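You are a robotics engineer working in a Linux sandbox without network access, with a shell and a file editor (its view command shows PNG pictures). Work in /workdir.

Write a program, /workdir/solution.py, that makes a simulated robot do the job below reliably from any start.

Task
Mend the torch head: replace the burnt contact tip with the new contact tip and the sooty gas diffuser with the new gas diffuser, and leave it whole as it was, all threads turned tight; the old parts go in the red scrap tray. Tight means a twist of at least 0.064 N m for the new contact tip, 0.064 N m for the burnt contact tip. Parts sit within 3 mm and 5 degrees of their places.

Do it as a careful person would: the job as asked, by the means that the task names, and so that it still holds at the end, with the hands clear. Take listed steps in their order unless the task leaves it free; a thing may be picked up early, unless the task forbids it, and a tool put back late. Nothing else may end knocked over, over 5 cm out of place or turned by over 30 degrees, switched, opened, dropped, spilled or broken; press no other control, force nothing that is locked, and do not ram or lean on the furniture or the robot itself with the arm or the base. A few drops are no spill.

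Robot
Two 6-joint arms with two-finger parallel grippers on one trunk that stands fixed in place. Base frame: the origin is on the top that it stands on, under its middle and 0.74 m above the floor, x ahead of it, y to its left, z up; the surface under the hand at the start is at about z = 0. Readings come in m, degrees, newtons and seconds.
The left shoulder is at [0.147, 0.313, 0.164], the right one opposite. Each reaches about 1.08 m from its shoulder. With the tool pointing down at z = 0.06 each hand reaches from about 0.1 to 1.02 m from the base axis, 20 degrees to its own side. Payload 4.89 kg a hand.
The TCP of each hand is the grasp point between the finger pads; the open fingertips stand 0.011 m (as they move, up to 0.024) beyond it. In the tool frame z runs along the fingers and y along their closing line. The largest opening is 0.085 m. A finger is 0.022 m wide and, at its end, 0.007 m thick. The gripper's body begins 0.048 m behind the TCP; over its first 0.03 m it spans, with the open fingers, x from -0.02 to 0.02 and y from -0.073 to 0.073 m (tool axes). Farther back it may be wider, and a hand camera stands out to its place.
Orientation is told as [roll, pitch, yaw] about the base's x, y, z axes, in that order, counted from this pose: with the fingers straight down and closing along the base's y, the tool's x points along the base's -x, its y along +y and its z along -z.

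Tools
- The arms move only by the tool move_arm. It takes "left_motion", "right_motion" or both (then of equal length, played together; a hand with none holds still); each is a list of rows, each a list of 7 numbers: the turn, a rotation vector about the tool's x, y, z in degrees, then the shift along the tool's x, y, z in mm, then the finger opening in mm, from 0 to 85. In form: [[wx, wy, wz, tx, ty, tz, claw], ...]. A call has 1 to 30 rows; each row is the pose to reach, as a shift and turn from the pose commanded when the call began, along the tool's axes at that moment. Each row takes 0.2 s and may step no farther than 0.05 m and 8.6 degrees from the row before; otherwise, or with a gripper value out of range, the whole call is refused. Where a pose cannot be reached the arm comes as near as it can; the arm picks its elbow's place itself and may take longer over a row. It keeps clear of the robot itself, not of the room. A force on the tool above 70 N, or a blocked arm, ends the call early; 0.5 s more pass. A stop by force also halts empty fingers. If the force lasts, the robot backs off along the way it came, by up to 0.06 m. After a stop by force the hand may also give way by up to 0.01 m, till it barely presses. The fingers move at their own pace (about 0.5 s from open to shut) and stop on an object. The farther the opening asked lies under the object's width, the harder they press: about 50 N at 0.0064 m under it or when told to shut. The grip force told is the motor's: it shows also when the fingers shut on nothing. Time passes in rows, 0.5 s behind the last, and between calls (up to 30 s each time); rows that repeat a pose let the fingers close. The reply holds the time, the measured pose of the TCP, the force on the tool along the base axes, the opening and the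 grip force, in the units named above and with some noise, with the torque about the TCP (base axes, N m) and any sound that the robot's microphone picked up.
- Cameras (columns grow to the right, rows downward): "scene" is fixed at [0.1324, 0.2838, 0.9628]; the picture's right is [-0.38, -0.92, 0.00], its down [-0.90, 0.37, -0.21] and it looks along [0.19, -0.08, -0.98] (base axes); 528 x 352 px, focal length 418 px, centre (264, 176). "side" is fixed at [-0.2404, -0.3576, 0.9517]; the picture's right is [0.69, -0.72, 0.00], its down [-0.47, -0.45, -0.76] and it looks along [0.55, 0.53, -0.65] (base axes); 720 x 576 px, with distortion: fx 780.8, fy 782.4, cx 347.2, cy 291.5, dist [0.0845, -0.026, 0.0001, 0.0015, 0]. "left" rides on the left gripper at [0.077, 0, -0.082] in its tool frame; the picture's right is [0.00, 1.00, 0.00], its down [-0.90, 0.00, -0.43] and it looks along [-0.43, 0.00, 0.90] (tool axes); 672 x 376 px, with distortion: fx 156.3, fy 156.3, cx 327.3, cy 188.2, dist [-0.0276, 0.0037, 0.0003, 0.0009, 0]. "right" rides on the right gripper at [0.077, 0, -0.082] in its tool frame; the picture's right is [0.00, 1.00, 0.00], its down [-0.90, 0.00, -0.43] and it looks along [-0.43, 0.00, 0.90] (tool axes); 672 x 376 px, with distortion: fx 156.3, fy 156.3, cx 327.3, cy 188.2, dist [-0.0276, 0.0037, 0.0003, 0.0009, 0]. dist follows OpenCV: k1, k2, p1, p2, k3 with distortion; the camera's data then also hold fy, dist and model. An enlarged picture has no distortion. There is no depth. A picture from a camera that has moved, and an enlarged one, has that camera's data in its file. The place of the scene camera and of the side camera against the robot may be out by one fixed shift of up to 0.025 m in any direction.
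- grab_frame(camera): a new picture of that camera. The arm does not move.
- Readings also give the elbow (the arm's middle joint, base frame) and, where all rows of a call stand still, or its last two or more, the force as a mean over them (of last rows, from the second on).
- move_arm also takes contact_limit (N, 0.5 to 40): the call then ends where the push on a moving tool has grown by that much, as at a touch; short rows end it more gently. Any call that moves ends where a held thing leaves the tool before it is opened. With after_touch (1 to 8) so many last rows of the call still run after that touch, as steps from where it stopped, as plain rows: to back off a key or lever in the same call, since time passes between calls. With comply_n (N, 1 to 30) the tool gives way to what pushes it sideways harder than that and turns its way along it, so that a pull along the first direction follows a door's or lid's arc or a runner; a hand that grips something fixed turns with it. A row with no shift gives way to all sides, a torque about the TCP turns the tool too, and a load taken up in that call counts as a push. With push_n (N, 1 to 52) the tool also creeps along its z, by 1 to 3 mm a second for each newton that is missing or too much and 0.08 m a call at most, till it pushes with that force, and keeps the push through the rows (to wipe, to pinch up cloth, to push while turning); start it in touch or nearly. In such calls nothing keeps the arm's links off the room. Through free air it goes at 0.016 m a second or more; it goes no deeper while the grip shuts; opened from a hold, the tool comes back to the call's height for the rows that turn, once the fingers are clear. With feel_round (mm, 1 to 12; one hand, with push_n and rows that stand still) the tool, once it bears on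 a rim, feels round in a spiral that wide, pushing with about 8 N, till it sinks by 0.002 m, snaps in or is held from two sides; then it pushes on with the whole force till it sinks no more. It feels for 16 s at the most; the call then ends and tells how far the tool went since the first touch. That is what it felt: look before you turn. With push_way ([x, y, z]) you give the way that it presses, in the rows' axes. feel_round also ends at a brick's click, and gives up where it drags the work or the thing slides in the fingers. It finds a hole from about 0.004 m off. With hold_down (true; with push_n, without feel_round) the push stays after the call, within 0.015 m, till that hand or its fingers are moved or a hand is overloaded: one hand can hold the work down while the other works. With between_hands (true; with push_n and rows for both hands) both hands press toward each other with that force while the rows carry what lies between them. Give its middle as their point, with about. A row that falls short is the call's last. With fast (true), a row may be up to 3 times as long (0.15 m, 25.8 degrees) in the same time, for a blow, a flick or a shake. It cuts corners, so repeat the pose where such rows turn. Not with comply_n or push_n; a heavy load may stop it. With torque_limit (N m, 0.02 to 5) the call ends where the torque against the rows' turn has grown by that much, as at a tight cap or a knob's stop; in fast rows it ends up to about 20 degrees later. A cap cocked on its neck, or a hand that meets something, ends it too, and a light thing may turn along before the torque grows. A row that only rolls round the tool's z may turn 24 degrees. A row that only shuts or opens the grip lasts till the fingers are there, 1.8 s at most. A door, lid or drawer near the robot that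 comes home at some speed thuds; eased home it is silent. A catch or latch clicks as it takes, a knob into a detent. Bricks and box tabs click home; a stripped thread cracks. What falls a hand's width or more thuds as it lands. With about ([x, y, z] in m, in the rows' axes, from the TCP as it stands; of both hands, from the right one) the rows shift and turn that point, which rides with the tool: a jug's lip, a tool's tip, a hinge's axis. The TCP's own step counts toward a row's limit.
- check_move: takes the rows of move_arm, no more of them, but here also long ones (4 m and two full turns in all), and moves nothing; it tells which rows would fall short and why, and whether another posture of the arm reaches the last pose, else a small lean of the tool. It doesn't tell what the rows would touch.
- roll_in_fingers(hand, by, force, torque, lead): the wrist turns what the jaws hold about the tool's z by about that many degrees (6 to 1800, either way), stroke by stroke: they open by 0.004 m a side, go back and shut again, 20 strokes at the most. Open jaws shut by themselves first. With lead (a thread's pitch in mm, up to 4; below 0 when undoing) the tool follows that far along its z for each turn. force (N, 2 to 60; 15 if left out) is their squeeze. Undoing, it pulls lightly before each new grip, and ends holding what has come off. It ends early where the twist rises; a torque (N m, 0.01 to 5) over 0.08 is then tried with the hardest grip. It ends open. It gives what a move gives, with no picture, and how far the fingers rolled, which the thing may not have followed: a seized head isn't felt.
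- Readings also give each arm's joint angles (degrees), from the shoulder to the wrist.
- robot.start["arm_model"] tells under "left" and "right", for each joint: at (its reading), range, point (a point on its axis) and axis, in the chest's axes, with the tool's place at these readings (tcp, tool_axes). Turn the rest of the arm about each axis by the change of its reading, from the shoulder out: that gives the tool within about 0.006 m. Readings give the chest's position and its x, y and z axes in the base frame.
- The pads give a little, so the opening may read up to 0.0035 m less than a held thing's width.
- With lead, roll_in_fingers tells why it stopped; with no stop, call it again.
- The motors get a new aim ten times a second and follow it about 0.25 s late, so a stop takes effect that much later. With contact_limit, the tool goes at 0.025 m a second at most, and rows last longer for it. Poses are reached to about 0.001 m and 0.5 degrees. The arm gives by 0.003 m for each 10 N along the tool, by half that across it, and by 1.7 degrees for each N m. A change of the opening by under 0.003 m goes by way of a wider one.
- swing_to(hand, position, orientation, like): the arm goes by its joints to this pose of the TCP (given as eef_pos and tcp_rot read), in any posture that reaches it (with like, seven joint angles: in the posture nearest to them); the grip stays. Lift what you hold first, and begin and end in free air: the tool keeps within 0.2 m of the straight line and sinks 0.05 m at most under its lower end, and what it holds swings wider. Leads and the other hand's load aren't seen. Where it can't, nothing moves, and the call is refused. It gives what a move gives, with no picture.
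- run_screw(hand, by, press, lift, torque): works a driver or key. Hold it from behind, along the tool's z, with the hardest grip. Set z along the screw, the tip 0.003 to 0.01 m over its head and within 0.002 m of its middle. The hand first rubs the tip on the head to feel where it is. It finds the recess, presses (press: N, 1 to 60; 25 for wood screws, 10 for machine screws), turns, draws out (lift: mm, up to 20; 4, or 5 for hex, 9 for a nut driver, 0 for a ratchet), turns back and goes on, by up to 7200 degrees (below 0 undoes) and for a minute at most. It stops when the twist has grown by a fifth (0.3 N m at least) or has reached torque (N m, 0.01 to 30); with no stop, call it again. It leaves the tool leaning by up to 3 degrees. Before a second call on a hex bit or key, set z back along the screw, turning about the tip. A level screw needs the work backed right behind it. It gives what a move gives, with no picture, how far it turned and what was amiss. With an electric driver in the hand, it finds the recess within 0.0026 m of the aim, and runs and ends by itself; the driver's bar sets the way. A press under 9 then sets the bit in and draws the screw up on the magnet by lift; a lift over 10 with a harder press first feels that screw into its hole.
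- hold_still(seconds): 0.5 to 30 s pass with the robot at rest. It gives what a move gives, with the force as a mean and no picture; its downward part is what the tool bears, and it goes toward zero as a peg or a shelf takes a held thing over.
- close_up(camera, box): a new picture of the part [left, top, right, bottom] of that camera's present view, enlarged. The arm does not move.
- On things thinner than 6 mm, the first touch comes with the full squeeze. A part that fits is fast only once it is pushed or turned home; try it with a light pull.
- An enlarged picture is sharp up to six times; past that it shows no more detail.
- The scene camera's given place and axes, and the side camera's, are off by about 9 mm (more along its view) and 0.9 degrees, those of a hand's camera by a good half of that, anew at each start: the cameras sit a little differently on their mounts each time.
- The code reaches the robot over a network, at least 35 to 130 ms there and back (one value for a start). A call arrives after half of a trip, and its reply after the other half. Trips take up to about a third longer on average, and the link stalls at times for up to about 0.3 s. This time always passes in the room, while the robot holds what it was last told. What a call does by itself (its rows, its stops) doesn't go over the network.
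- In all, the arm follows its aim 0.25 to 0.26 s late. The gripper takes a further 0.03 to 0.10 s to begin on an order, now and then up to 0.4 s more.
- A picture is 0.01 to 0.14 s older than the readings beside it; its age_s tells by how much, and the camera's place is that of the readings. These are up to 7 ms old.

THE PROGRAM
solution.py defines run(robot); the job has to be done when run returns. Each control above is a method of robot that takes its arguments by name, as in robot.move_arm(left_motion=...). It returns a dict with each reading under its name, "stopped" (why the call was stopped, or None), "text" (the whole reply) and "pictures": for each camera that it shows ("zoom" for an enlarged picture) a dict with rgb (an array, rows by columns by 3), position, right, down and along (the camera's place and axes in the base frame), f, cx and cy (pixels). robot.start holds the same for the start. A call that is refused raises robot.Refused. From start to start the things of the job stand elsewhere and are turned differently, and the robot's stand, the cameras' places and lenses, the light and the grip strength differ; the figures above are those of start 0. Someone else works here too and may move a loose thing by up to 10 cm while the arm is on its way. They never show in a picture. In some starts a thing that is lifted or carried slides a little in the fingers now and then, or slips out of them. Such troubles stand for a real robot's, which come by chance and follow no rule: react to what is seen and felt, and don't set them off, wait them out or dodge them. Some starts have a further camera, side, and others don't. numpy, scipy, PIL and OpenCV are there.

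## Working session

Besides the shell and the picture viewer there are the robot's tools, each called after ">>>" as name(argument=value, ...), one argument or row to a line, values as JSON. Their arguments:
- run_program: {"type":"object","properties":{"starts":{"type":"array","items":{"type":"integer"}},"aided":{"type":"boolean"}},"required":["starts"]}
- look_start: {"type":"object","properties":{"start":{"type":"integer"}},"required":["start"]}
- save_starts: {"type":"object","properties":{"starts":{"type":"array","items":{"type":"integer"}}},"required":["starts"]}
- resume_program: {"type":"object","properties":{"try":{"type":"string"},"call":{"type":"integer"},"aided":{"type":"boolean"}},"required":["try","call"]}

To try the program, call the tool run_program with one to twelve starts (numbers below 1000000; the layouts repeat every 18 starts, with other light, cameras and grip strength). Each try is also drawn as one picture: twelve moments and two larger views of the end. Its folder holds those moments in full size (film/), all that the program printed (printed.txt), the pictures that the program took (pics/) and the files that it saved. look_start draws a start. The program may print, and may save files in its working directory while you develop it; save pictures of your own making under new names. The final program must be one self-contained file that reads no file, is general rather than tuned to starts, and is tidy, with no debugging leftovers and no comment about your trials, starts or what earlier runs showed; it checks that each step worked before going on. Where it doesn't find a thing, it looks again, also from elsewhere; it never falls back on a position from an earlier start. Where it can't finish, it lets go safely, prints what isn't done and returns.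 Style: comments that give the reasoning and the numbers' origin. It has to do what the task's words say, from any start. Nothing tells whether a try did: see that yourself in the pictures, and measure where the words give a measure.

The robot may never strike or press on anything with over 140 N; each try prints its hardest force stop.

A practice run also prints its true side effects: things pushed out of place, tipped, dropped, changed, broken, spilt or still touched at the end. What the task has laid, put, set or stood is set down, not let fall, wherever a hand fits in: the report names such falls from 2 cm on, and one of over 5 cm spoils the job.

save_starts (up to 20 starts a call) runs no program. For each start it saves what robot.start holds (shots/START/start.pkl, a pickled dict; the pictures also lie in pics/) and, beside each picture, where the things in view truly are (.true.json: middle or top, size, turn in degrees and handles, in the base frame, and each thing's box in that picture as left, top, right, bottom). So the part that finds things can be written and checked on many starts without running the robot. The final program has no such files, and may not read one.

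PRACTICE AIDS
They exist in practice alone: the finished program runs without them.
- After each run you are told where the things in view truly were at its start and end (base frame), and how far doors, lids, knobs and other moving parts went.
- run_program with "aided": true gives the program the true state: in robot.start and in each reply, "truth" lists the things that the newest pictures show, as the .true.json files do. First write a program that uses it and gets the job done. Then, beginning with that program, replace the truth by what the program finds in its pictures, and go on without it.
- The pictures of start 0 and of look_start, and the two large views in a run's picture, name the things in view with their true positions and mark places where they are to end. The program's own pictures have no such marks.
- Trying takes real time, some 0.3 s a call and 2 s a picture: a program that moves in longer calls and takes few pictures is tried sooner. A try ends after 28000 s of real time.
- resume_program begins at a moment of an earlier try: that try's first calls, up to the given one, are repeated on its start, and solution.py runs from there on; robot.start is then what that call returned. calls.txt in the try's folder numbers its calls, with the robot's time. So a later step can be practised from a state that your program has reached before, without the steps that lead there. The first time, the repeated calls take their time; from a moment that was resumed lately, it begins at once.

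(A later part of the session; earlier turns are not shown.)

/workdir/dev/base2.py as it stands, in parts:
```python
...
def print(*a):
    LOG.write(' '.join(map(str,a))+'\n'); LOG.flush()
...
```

View /tmp/v/a.png

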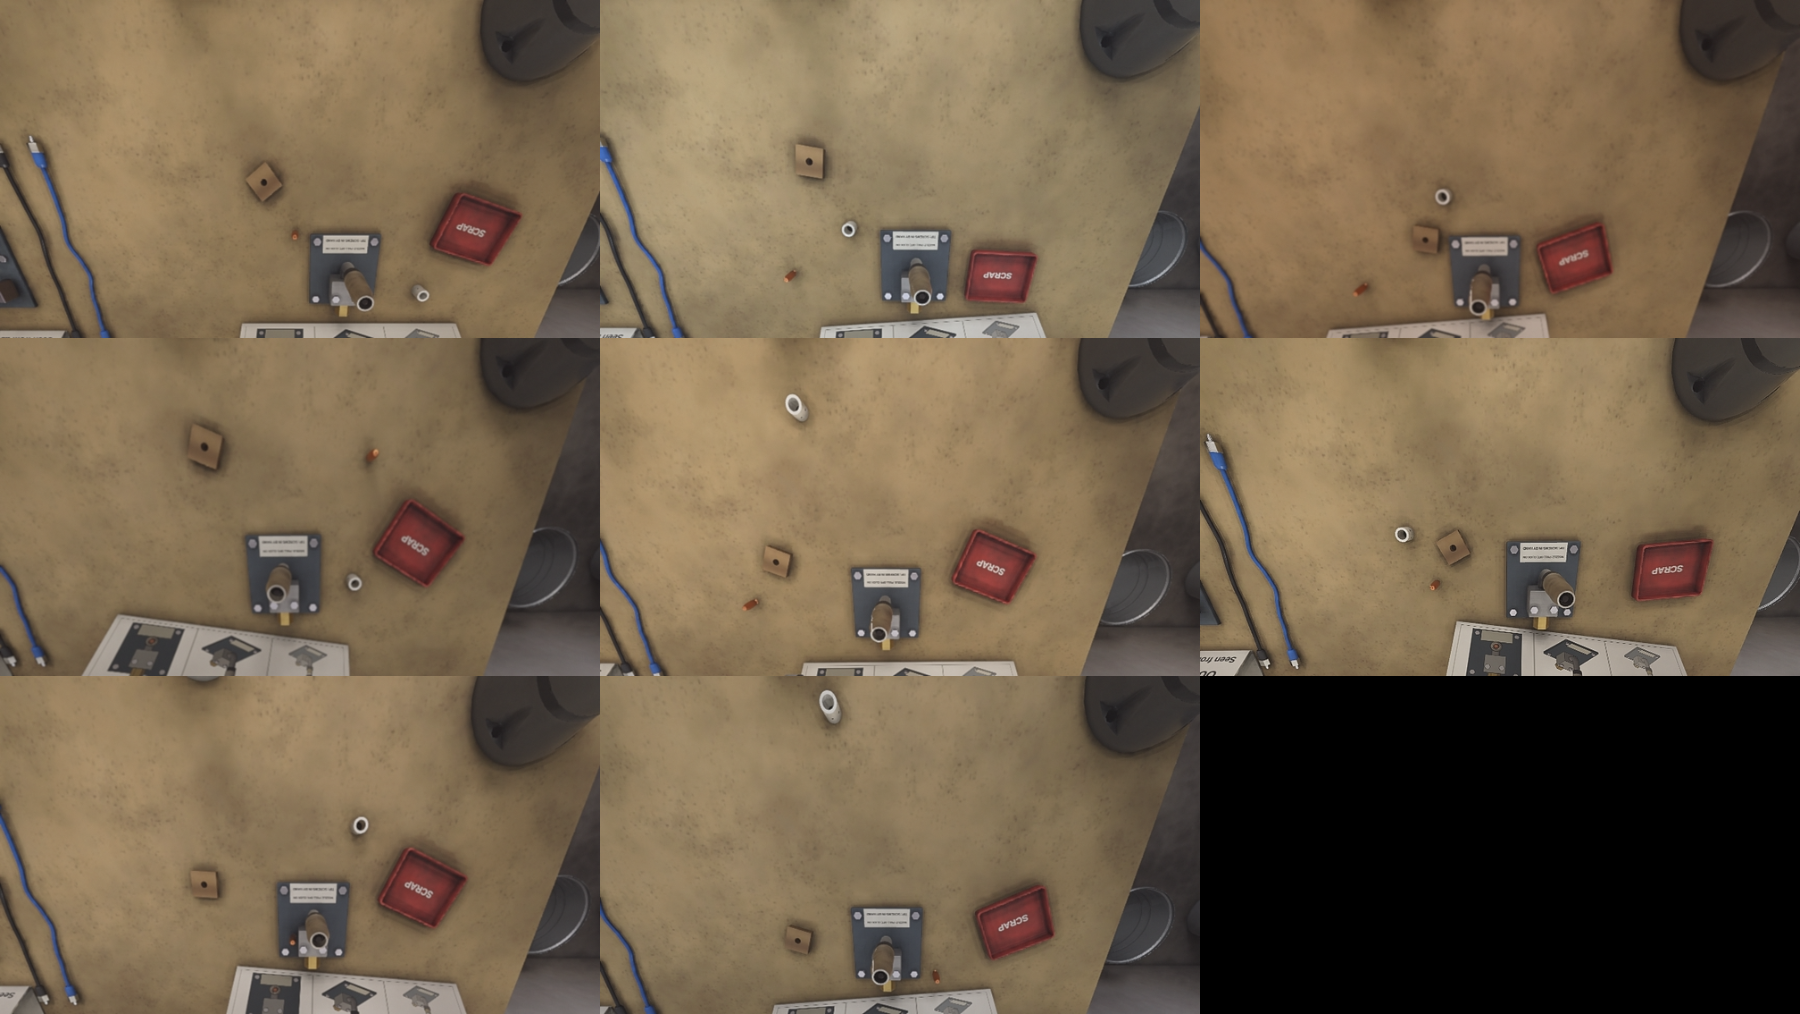

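```bash
cd /workdir; cat > dev/data.py <<'E'
import pickle,cv2,numpy as np
def load(run):
    S=pickle.load(open(f'/workdir/runs/{run}/shots.pkl','rb'))
    for s in S: s['pic']['rgb']=cv2.imdecode(s['pic']['rgb'],-1)
    return S
def sheet(ims,cols,w,out='/tmp/v/a.png'):
    ims=[cv2.resize(np.ascontiguousarray(i[:,:,::-1]),(w,int(w*i.shape[0]/i.shape[1])),interpolation=cv2.INTER_AREA) for i in ims]
    H=max(i.shape[0] for i in ims); ims=[np.vstack([i,np.zeros((H-i.shape[0],w,3),np.uint8)]) for i in ims]
    while len(ims)%cols: ims.append(np.zeros_like(ims[0]))
    cv2.imwrite(out,np.vstack([np.hstack(ims[i:i+cols]) for i in range(0,len(ims),cols)]))
E
python3 - <<'E'
import sys; sys.path.insert(0,'/workdir/dev')
from data import *
S=load('012_start2')
print([(i,s['tag']) for i,s in enumerate(S)][:32])
def first(tag,k=0): return [s for s in S if s['tag']==tag][k]['pic']['rgb']
ims=[first('cal',0),first('cal',1),first('cal',2),first('hand shroud nozzle',1),first('hand sooty gas diffuser',1),first('hand new contact tip',1),first('hand new gas diffuser',1),first('near new contact tip'),first('near new gas diffuser'),first('near shroud nozzle',1),first('torch old')]
ims=[i[:,147:525] if k>2 else i[:,147:525] for k,i in enumerate(ims)]
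S=load('012_start7'); ims.append(S[-1]['pic']['rgb'][:,147:525])
sheet(ims,4,400)
E
```

```text
[(0, 'survey'), (1, 'survey2'), (2, 'far new contact tip'), (3, 'far new gas diffuser'), (4, 'cal'), (5, 'cal'), (6, 'cal'), (7, 'near shroud nozzle'), (8, 'hand shroud nozzle'), (9, 'hand shroud nozzle'), (10, 'put shroud nozzle'), (11, 'torch old'), (12, 'near sooty gas diffuser'), (13, 'hand sooty gas diffuser'), (14, 'hand sooty gas diffuser'), (15, 'put sooty gas diffuser'), (16, 'near new contact tip'), (17, 'hand new contact tip'), (18, 'hand new contact tip'), (19, 'hand new contact tip'), (20, 'put new contact tip'), (21, 'near new gas diffuser'), (22, 'hand new gas diffuser'), (23, 'hand new gas diffuser'), (24, 'hand new gas diffuser'), (25, 'put new gas diffuser'), (26, 'near shroud nozzle'), (27, 'hand shroud nozzle'), (28, 'hand shroud nozzle'), (29, 'hand shroud nozzle'), (30, 'put shroud nozzle'), (31, 'near new contact tip')]
```

View /tmp/v/a.png

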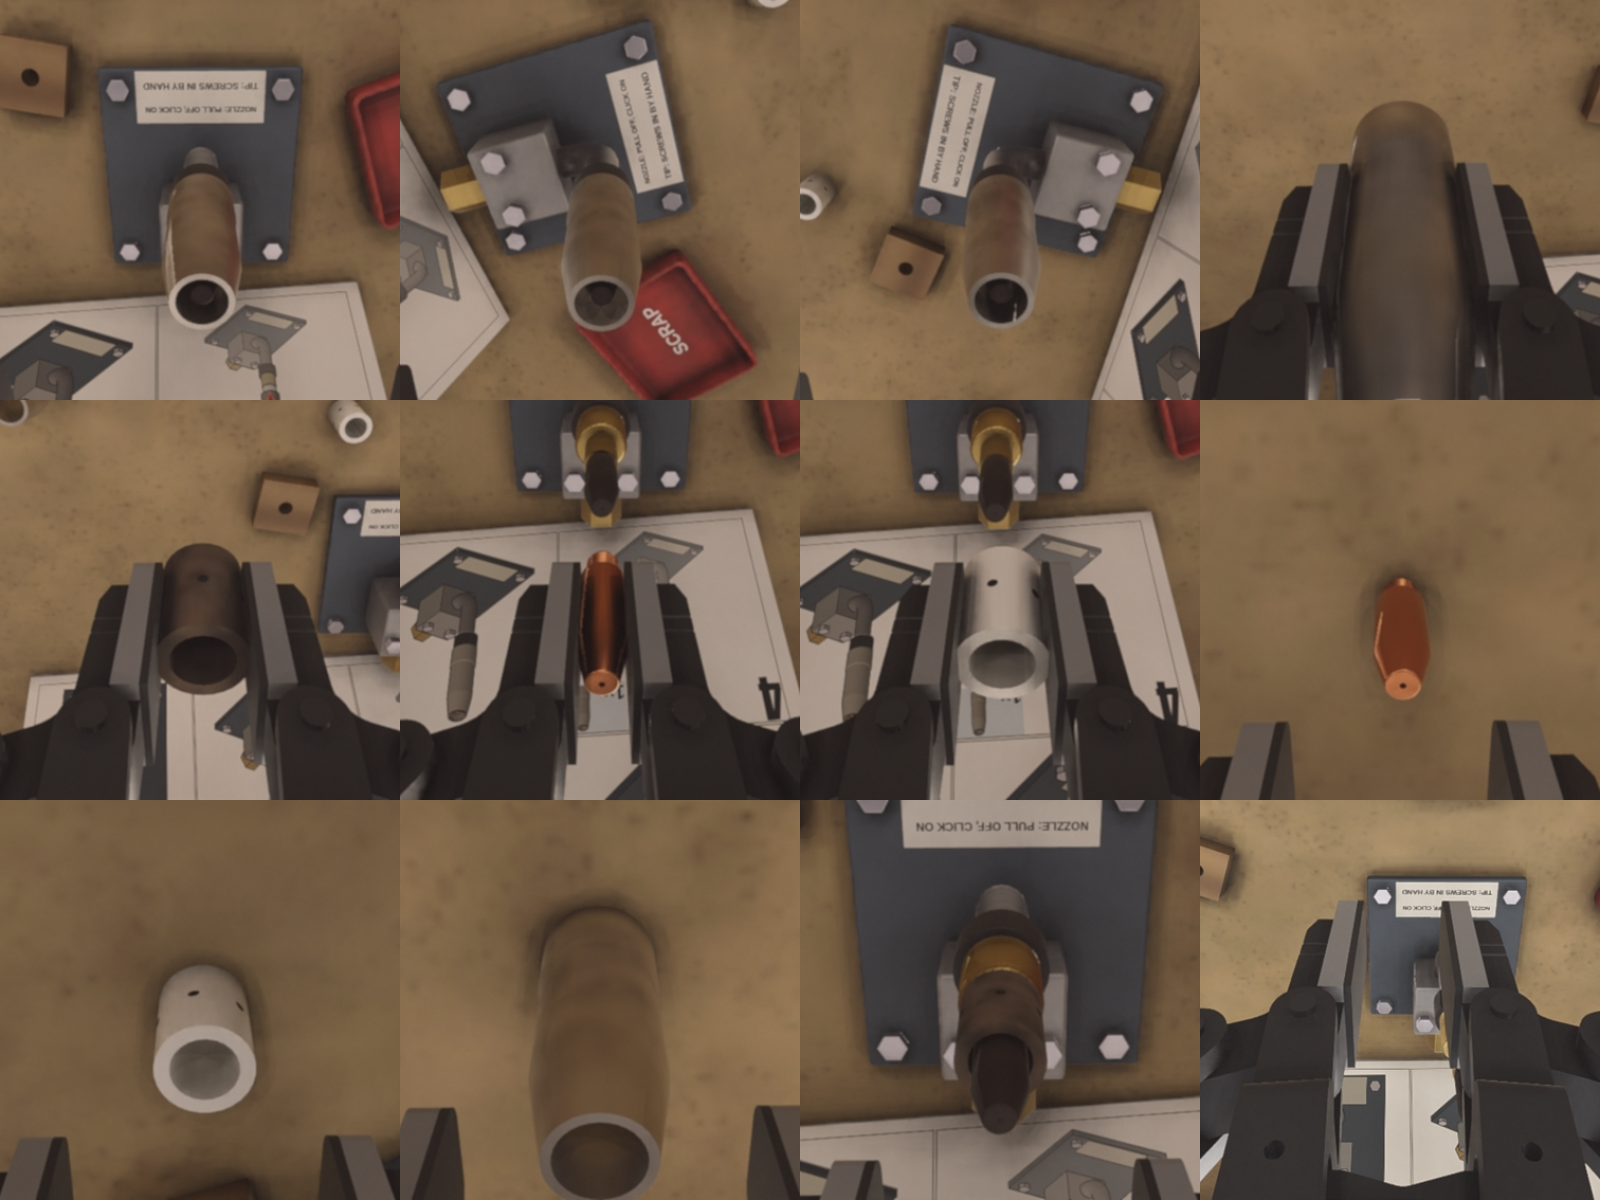

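```bash
cd /workdir; ls; ls dev runs; cat dev/base2.py; cat dev/data.py; cat /tmp/m.py
```

```text
dev
pics
runs
shots
solution.py
start0
dev:
base.py
base2.py
data.py
e1.py
e10.py
e2.py
e3.py
e4.py
e5.py
e6.py
e7.py
e8.py
e9.py

runs:
002_start0
003_start0
004_start0
005_start0
006_start0
007_start0
008_start0
009_start0
009_start1
010_start0
011_start0
012_start0
012_start1
012_start10
012_start13
012_start16
012_start2
012_start5
012_start7
import numpy as np, cv2, pickle, time
from scipy.spatial.transform import Rotation as Rot
np.set_printoptions(precision=1, suppress=True, linewidth=160)
LOG=open('log.txt','w')
def print(*a):
    LOG.write(' '.join(map(str,a))+'\n'); LOG.flush()
DOWN = np.diag([-1.0, 1.0, -1.0])
def rpy2R(rpy): return Rot.from_euler('xyz', rpy, degrees=True).as_matrix() @ DOWN
def yawR(y): return rpy2R([0,0,y])
class Arm:
    def __init__(s, robot, side):
        s.robot=robot; s.side=side; s.take(robot.start); s.claw=min(85,s.op); s.shots=[]
    def take(s, r):
        s.r=r; s.p=np.array(r[s.side+'_eef_pos']); s.R=rpy2R(r[s.side+'_tcp_rot']); s.F=np.array(r[s.side+'_contact_force']); s.T=np.array(r[s.side+'_torque']); s.op=r[s.side+'_opening']*1000
        return r
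    def log(s, tag):
        r=s.r
        ex=[l[:130] for l in r['text'].split('\n') if not l.startswith(('time','left_','right_','chest','left joints','right joints'))]
        print(f"{tag} t={r['time']} p={s.p*1000} rot={r[s.side+'_tcp_rot']} F={s.F} Tz={s.T[2]} op={s.op:.1f} g={r[s.side+'_grip_force']}", ex or '')
    def row(s,p,R):
        return [*map(float,Rot.from_matrix(s.R.T@R).as_rotvec(degrees=True)),*map(float,1000*s.R.T@(p-s.p)),float(s.claw)]
    def rows(s,p,R,step=0.04,astep=8):
        e=np.array(s.row(np.array(p),R)); n=int(max(1,np.ceil(np.linalg.norm(e[3:6])/1000/step),np.ceil(np.linalg.norm(e[:3])/astep)))
        return [[*map(float,e[:6]*k/n),float(s.claw)] for k in range(1,n+1)]
    def send(s,rows,tag=None,**kw):
        r=s.take(s.robot.move_arm(**{s.side+'_motion':rows},**kw))
        if tag or r['stopped'] or 'heard' in r['text'] or 'reach' in r['text']: s.log(tag)
        return r
    def go(s,p=None,R=None,claw=None,step=0.04,astep=8,hold=0,tag=None,**kw):
        p=s.p if p is None else np.array(p,float); R=s.R if R is None else R
        if claw is not None: s.claw=claw
        rows=s.rows(p,R,step,astep); return s.send(rows+[rows[-1]]*hold,tag,**kw)
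    def settle(s,p,R=None,tol=0.0004,n=4,**kw):
        p=np.array(p,float); s.go(p,R,**kw)
        for j in range(n):
            e=p-s.p
            if np.linalg.norm(e[:2])<tol and abs(e[2])<0.001: break
            s.go(s.p+0.8*e)
    def dz(s,d,step=0.01,**kw): return s.go(s.p+[0,0,d],step=step,**kw)
    def shot(s,tag,P=None,zoom=6,box=None):
        if P is None and box is None: r=s.robot.grab_frame(camera=s.side); c=r['pictures'][s.side]
        else:
            if box is None:
                q=s.R.T@(np.array(P)-s.p)-[0.077,0,-0.082]
                z=q@[-0.429,0,0.9033]; u=327.3+156.3*q[1]/z; v=188.2+156.3*(q@[-0.9033,0,-0.429])/z
                w,h=336/zoom,188/zoom; u=np.clip(u,w,672-w); v=np.clip(v,h,376-h)
                box=[int(round(a)) for a in (u-w,v-h,u+w,v+h)]
            r=s.robot.close_up(camera=s.side,box=box); c=r['pictures']['zoom']
        s.shots.append(dict(tag=tag,pic={k:(cv2.imencode('.png',v)[1] if k=='rgb' else v) for k,v in c.items()},p=s.p,R=s.R,truth=r.get('truth'),op=s.op,box=box))
        pickle.dump(s.shots,open('shots.pkl','wb'))
        return r
def truth(r,name):
    for t in r['truth']:
        if t['name']==name and 'centre' in t: return t
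def park(L):
    b=np.array([0.06,0.42]); d=L.p[:2]-b; r0=np.linalg.norm(d); a0=np.degrees(np.arctan2(d[1],d[0])); rows=[]
    n=29
    for k in range(1,n+1):
        u=k/n; a=a0+(142-a0)*u; r=r0+(0.40-r0)*min(1,3*u)+0.1*max(0,(u-0.75)*4)
        rows.append(L.row(np.r_[b+r*np.array([np.cos(np.radians(a)),np.sin(np.radians(a))]),L.p[2]+(0.42-L.p[2])*u],yawR(a-a0)))
    L.send(rows,'park'); print(L.r['left_joint angles'],L.r['left_elbow'])
import pickle,cv2,numpy as np
def load(run):
    S=pickle.load(open(f'/workdir/runs/{run}/shots.pkl','rb'))
    for s in S: s['pic']['rgb']=cv2.imdecode(s['pic']['rgb'],-1)
    return S
def sheet(ims,cols,w,out='/tmp/v/a.png'):
    ims=[cv2.resize(np.ascontiguousarray(i[:,:,::-1]),(w,int(w*i.shape[0]/i.shape[1])),interpolation=cv2.INTER_AREA) for i in ims]
    H=max(i.shape[0] for i in ims); ims=[np.vstack([i,np.zeros((H-i.shape[0],w,3),np.uint8)]) for i in ims]
    while len(ims)%cols: ims.append(np.zeros_like(ims[0]))
    cv2.imwrite(out,np.vstack([np.hstack(ims[i:i+cols]) for i in range(0,len(ims),cols)]))
import sys,cv2,numpy as np
out=sys.argv[1]; cols=int(sys.argv[2]); w=int(sys.argv[3]); fs=sys.argv[4:]
ims=[]
for f in fs:
    im=cv2.imread(f); h=int(im.shape[0]*w/im.shape[1]); im=cv2.resize(im,(w,h),interpolation=cv2.INTER_AREA if w<im.shape[1] else cv2.INTER_CUBIC)
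    cv2.putText(im,'/'.join(f.split('/')[-3:]),(2,12),0,0.4,(0,255,0),1); ims.append(im)
H=max(i.shape[0] for i in ims)
ims=[np.vstack([i,np.zeros((H-i.shape[0],w,3),np.uint8)]) for i in ims]
while len(ims)%cols: ims.append(np.zeros_like(ims[0]))
cv2.imwrite(out,np.vstack([np.hstack(ims[i:i+cols]) for i in range(0,len(ims),cols)]))
```

```bash
cd /workdir; cat dev/e10.py; ls shots/0 shots/0/pics; python3 -c "
import json
d=json.load(open('shots/0/pics/000_scene.true.json'))
for t in (d if isinstance(d,list) else d.get('things',d)): print(t)
" | cut -c1-260 | head -50
```

```text
def run(robot):
    L=Arm(robot,'left'); A=Arm(robot,'right'); K={}
    def upd(r):
        for t in r['truth']:
            if 'centre' in t:
                o=K.get(t['name'])
                if o and t['name']!=held[0] and np.linalg.norm(np.subtract(o['centre'],t['centre']))>0.004: print('MOVED',t['name'],o['centre'],t['centre'],t['tilt'],'t=',A.r['time'])
                K[t['name']]=t
    held=[None]
    upd(robot.start); park(L)
    A.go([0.33,0.12,0.38],yawR(0))
    upd(A.shot('survey')); upd(A.shot('survey2',box=[160,20,496,208]))
    n=np.array(K['shroud nozzle']['centre']); x,y=n[:2]
    for nm in ('new contact tip','new gas diffuser'): A.shot('far '+nm,K[nm]['centre'])
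    for yaw,z in ((0,0.23),(75,0.23),(-75,0.23)):
        A.go([x,y,0.3],yawR(yaw)); A.go([x,y,z],yawR(yaw),hold=1); A.shot('cal',[x,y,0.12],3)
    def inhand(nm,tag,pic=True):
        r=A.shot('hand '+nm,A.p+A.R[:,2]*0.008,3); upd(r); t=truth(r,nm)
        print('  inhand',tag,nm,t and ((np.array(t['centre'])-A.p)*1000,t['tilt']),A.op)
    def pick(nm,h,w,yaw=0):
        for k in range(3):
            c=K[nm]['centre']; A.go([c[0],c[1],0.23],yawR(yaw),claw=w+20)
            A.go([c[0],c[1],c[2]+h+0.05],contact_limit=None) if False else A.go([c[0],c[1],c[2]+h+0.05])
            upd(A.shot('near '+nm,c,4.5))
            c2=K[nm]['centre']
            if np.linalg.norm(np.subtract(c,c2))<0.004: break
            A.dz(0.12,step=0.04)
        if K[nm]['tilt']>20: print('LYING',nm); return False
        A.settle([c2[0],c2[1],c2[2]+h]); A.go(claw=w-7,hold=2,tag='grip '+nm); held[0]=nm
        A.dz(0.03,step=0.005); 
        A.go([A.p[0],A.p[1],0.24]); inhand(nm,'lifted')
        return A.op>w-3
    def put(nm,P,h,w,yaw=0):
        A.go([*P,0.24],yawR(yaw)); inhand(nm,'carried')
        if A.op<w-3: held[0]=None; return
        A.go([*P,h+0.012]); A.dz(-0.025,step=0.002,contact_limit=3); A.go(claw=w+16,hold=1); A.go([*A.p[:2],0.24]); upd(A.shot('put '+nm,[*P,0.02],3)); held[0]=None
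        print('  put',K[nm]['centre'],K[nm]['tilt'])
    others=lambda: [np.array(K[k]['centre'][:2]) for k in K if k!='torch leaflet']
    def free():
        C=[np.array([a,b]) for a in np.arange(0.25,0.42,0.02) for b in np.arange(-0.16,0.1,0.02)]
        return max(C,key=lambda c:min(np.linalg.norm(c-o) for o in others()))
    if pick('shroud nozzle',0.007,27): put('shroud nozzle',free(),0.045,27)
    else: return
    A.go([x,y,0.22],yawR(0),claw=40); upd(A.shot('torch old',[x,y,0.14],4.5))
    if 'sooty gas diffuser' not in K: K['sooty gas diffuser']=dict(centre=[x,y,0.141],tilt=0)
    if pick('sooty gas diffuser',0.016,20): put('sooty gas diffuser',free(),0.03,20)
    for rep in range(2):
      for nm,h,w,hh in (('new contact tip',0.016,12,0.036),('new gas diffuser',0.016,20,0.03),('shroud nozzle',0.007,27,0.045)):
        c=np.array(K[nm]['centre'][:2]); d=c-[x,y]
        if np.linalg.norm(d)<0.075 or np.linalg.norm(c)<0.17 or K[nm]['tilt']>20: print('skip',nm); continue
        yaw=0
        near=[o for o in others() if 0.001<np.linalg.norm(o-c)<0.12]
        if near:
            d=min(near,key=lambda o:np.linalg.norm(o-c))-c; yaw=float(np.degrees(np.arctan2(d[1],d[0])))
            if abs(yaw)>110: print('skip',nm); continue
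        if pick(nm,h,w,yaw):
            A.go([x,y,0.24],yawR(0)); inhand(nm,'torch')
            if A.op>w-3: put(nm,c,hh,w,yaw)
        held[0]=None; upd(robot.grab_frame(camera='scene'))
shots/0:
pics
start.pkl

shots/0/pics:
000_left.json
000_left.png
000_left.true.json
000_right.json
000_right.png
000_right.true.json
000_scene.json
000_scene.png
000_scene.true.json
000_side.json
000_side.png
000_side.true.json
{'name': 'new gas diffuser', 'centre': [0.444, 0.336, 0.014], 'size': [0.02, 0.02, 0.028], 'yaw': 4.0, 'tilt': 0, 'foot_top_z': [0.0, 0.028], 'box': [184, 147, 195, 159]}
{'name': 'new contact tip', 'centre': [0.338, 0.11, 0.02], 'size': [0.012, 0.012, 0.04], 'yaw': 30.0, 'tilt': 0, 'foot_top_z': [0.0, 0.04], 'box': [293, 152, 299, 160]}
{'name': 'shroud nozzle', 'centre': [0.385, 0.195, 0.143], 'size': [0.027, 0.027, 0.076], 'yaw': -90.0, 'tilt': 0, 'foot_top_z': [0.105, 0.181], 'box': [246, 125, 260, 147]}
{'name': 'red scrap tray', 'top': [0.333, 0.404, 0.004], 'size': [0.1, 0.08], 'yaw': -107.0}
{'name': 'red scrap tray', 'centre': [0.333, 0.404, 0.011], 'size': [0.11, 0.09, 0.022], 'yaw': -107.0, 'tilt': 0, 'foot_top_z': [0.0, 0.022], 'box': [153, 186, 205, 230]}
{'name': 'wooden tip block', 'centre': [0.261, 0.062, 0.007], 'size': [0.04, 0.04, 0.014], 'yaw': -53.0, 'tilt': 0, 'foot_top_z': [0.0, 0.014], 'box': [316, 168, 340, 191]}
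{'name': 'torch leaflet', 'centre': [0.61, 0.214, 0.133], 'size': [0.42, 0.193, 0.265], 'yaw': -90.0, 'tilt': 0, 'foot_top_z': [0.0, 0.265], 'box': [79, 0, 306, 142]}
```

```bash
cd /workdir; mkdir -p /tmp/v; python3 -c "
import sys; sys.path.insert(0,'dev')
from data import *
ims=[]
for s in (0,1,2,5,7,10,13,16):
    S=load(f'012_start{s}')
    ims.append([x for x in S if x['tag']=='survey2'][0]['pic']['rgb'])
    print(s,[x['tag'] for x in S])
sheet(ims,2,672)
" | cut -c1-300
```

```text
0 ['survey', 'survey2', 'far new contact tip', 'far new gas diffuser', 'cal', 'cal', 'cal', 'near shroud nozzle', 'hand shroud nozzle', 'hand shroud nozzle', 'put shroud nozzle', 'torch old', 'near sooty gas diffuser', 'hand sooty gas diffuser', 'hand sooty gas diffuser', 'put sooty gas diffuser', '
1 ['survey', 'survey2', 'far new contact tip', 'far new gas diffuser', 'cal', 'cal', 'cal', 'near shroud nozzle', 'hand shroud nozzle', 'hand shroud nozzle', 'put shroud nozzle', 'torch old', 'near sooty gas diffuser', 'hand sooty gas diffuser', 'hand sooty gas diffuser', 'put sooty gas diffuser', '
2 ['survey', 'survey2', 'far new contact tip', 'far new gas diffuser', 'cal', 'cal', 'cal', 'near shroud nozzle', 'hand shroud nozzle', 'hand shroud nozzle', 'put shroud nozzle', 'torch old', 'near sooty gas diffuser', 'hand sooty gas diffuser', 'hand sooty gas diffuser', 'put sooty gas diffuser', '
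5 ['survey', 'survey2', 'far new contact tip', 'far new gas diffuser', 'cal', 'cal', 'cal', 'near shroud nozzle', 'hand shroud nozzle', 'hand shroud nozzle', 'put shroud nozzle', 'torch old', 'near sooty gas diffuser', 'hand sooty gas diffuser', 'hand sooty gas diffuser', 'put sooty gas diffuser', '
7 ['survey', 'survey2', 'far new contact tip', 'far new gas diffuser', 'cal', 'cal', 'cal', 'near shroud nozzle', 'hand shroud nozzle', 'hand shroud nozzle', 'put shroud nozzle', 'torch old', 'near sooty gas diffuser', 'hand sooty gas diffuser', 'hand sooty gas diffuser', 'put sooty gas diffuser', '
10 ['survey', 'survey2', 'far new contact tip', 'far new gas diffuser', 'cal', 'cal', 'cal', 'near shroud nozzle', 'hand shroud nozzle', 'hand shroud nozzle', 'put shroud nozzle', 'torch old', 'near sooty gas diffuser', 'hand sooty gas diffuser', 'hand sooty gas diffuser', 'put sooty gas diffuser', 
13 ['survey', 'survey2', 'far new contact tip', 'far new gas diffuser', 'cal', 'cal', 'cal', 'near shroud nozzle', 'hand shroud nozzle', 'hand shroud nozzle', 'put shroud nozzle', 'torch old', 'near sooty gas diffuser', 'hand sooty gas diffuser', 'hand sooty gas diffuser', 'put sooty gas diffuser', 
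16 ['survey', 'survey2', 'far new contact tip', 'far new gas diffuser', 'cal', 'cal', 'cal', 'near shroud nozzle', 'hand shroud nozzle', 'hand shroud nozzle', 'put shroud nozzle', 'torch old', 'near sooty gas diffuser', 'hand sooty gas diffuser', 'hand sooty gas diffuser', 'put sooty gas diffuser', 
```

View /tmp/v/a.png

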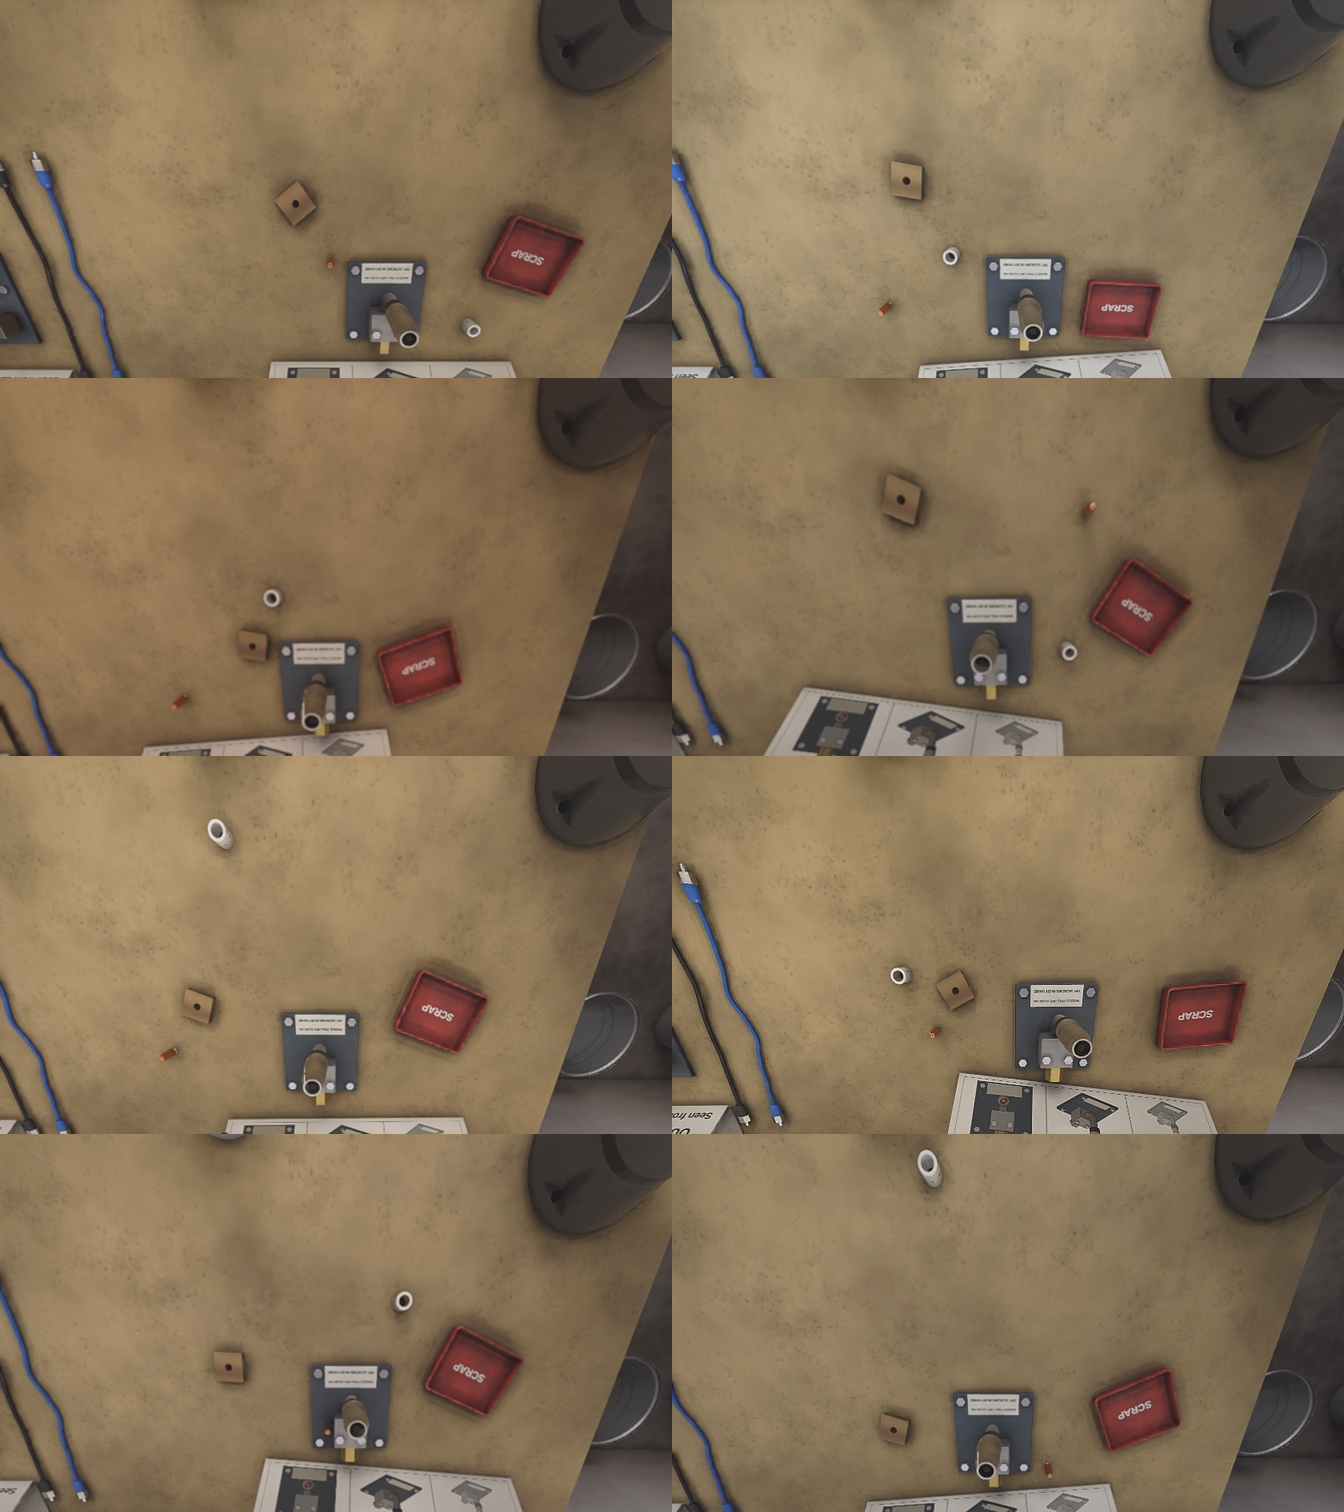

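```bash
cd /workdir; python3 -c "
import sys; sys.path.insert(0,'dev')
from data import *
S=load('012_start2')
print([x['tag'] for x in S])
sheet([x['pic']['rgb'] for x in S[2:23]],3,560)
S=load('012_start13')
print([x['tag'] for x in S])
sheet([x['pic']['rgb'] for x in S[2:17]],3,560,'/tmp/v/b.png')
" | cut -c1-900
```

```text
['survey', 'survey2', 'far new contact tip', 'far new gas diffuser', 'cal', 'cal', 'cal', 'near shroud nozzle', 'hand shroud nozzle', 'hand shroud nozzle', 'put shroud nozzle', 'torch old', 'near sooty gas diffuser', 'hand sooty gas diffuser', 'hand sooty gas diffuser', 'put sooty gas diffuser', 'near new contact tip', 'hand new contact tip', 'hand new contact tip', 'hand new contact tip', 'put new contact tip', 'near new gas diffuser', 'hand new gas diffuser', 'hand new gas diffuser', 'hand new gas diffuser', 'put new gas diffuser', 'near shroud nozzle', 'hand shroud nozzle', 'hand shroud nozzle', 'hand shroud nozzle', 'put shroud nozzle', 'near new contact tip', 'hand new contact tip', 'hand new contact tip', 'hand new contact tip', 'put new contact tip', 'near new gas diffuser', 'hand new gas diffuser', 'hand new gas diffuser', 'hand new gas diffuser', 'put new gas diffuser', 'near sh
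['survey', 'survey2', 'far new contact tip', 'far new gas diffuser', 'cal', 'cal', 'cal', 'near shroud nozzle', 'hand shroud nozzle', 'hand shroud nozzle', 'put shroud nozzle', 'torch old', 'near sooty gas diffuser', 'hand sooty gas diffuser', 'hand sooty gas diffuser', 'put sooty gas diffuser', 'near new gas diffuser', 'hand new gas diffuser', 'hand new gas diffuser', 'hand new gas diffuser', 'put new gas diffuser', 'near shroud nozzle', 'hand shroud nozzle', 'hand shroud nozzle', 'hand shroud nozzle', 'put shroud nozzle', 'near new gas diffuser', 'hand new gas diffuser', 'hand new gas diffuser', 'hand new gas diffuser', 'put new gas diffuser', 'near shroud nozzle', 'hand shroud nozzle', 'hand shroud nozzle', 'hand shroud nozzle', 'put shroud nozzle']
```

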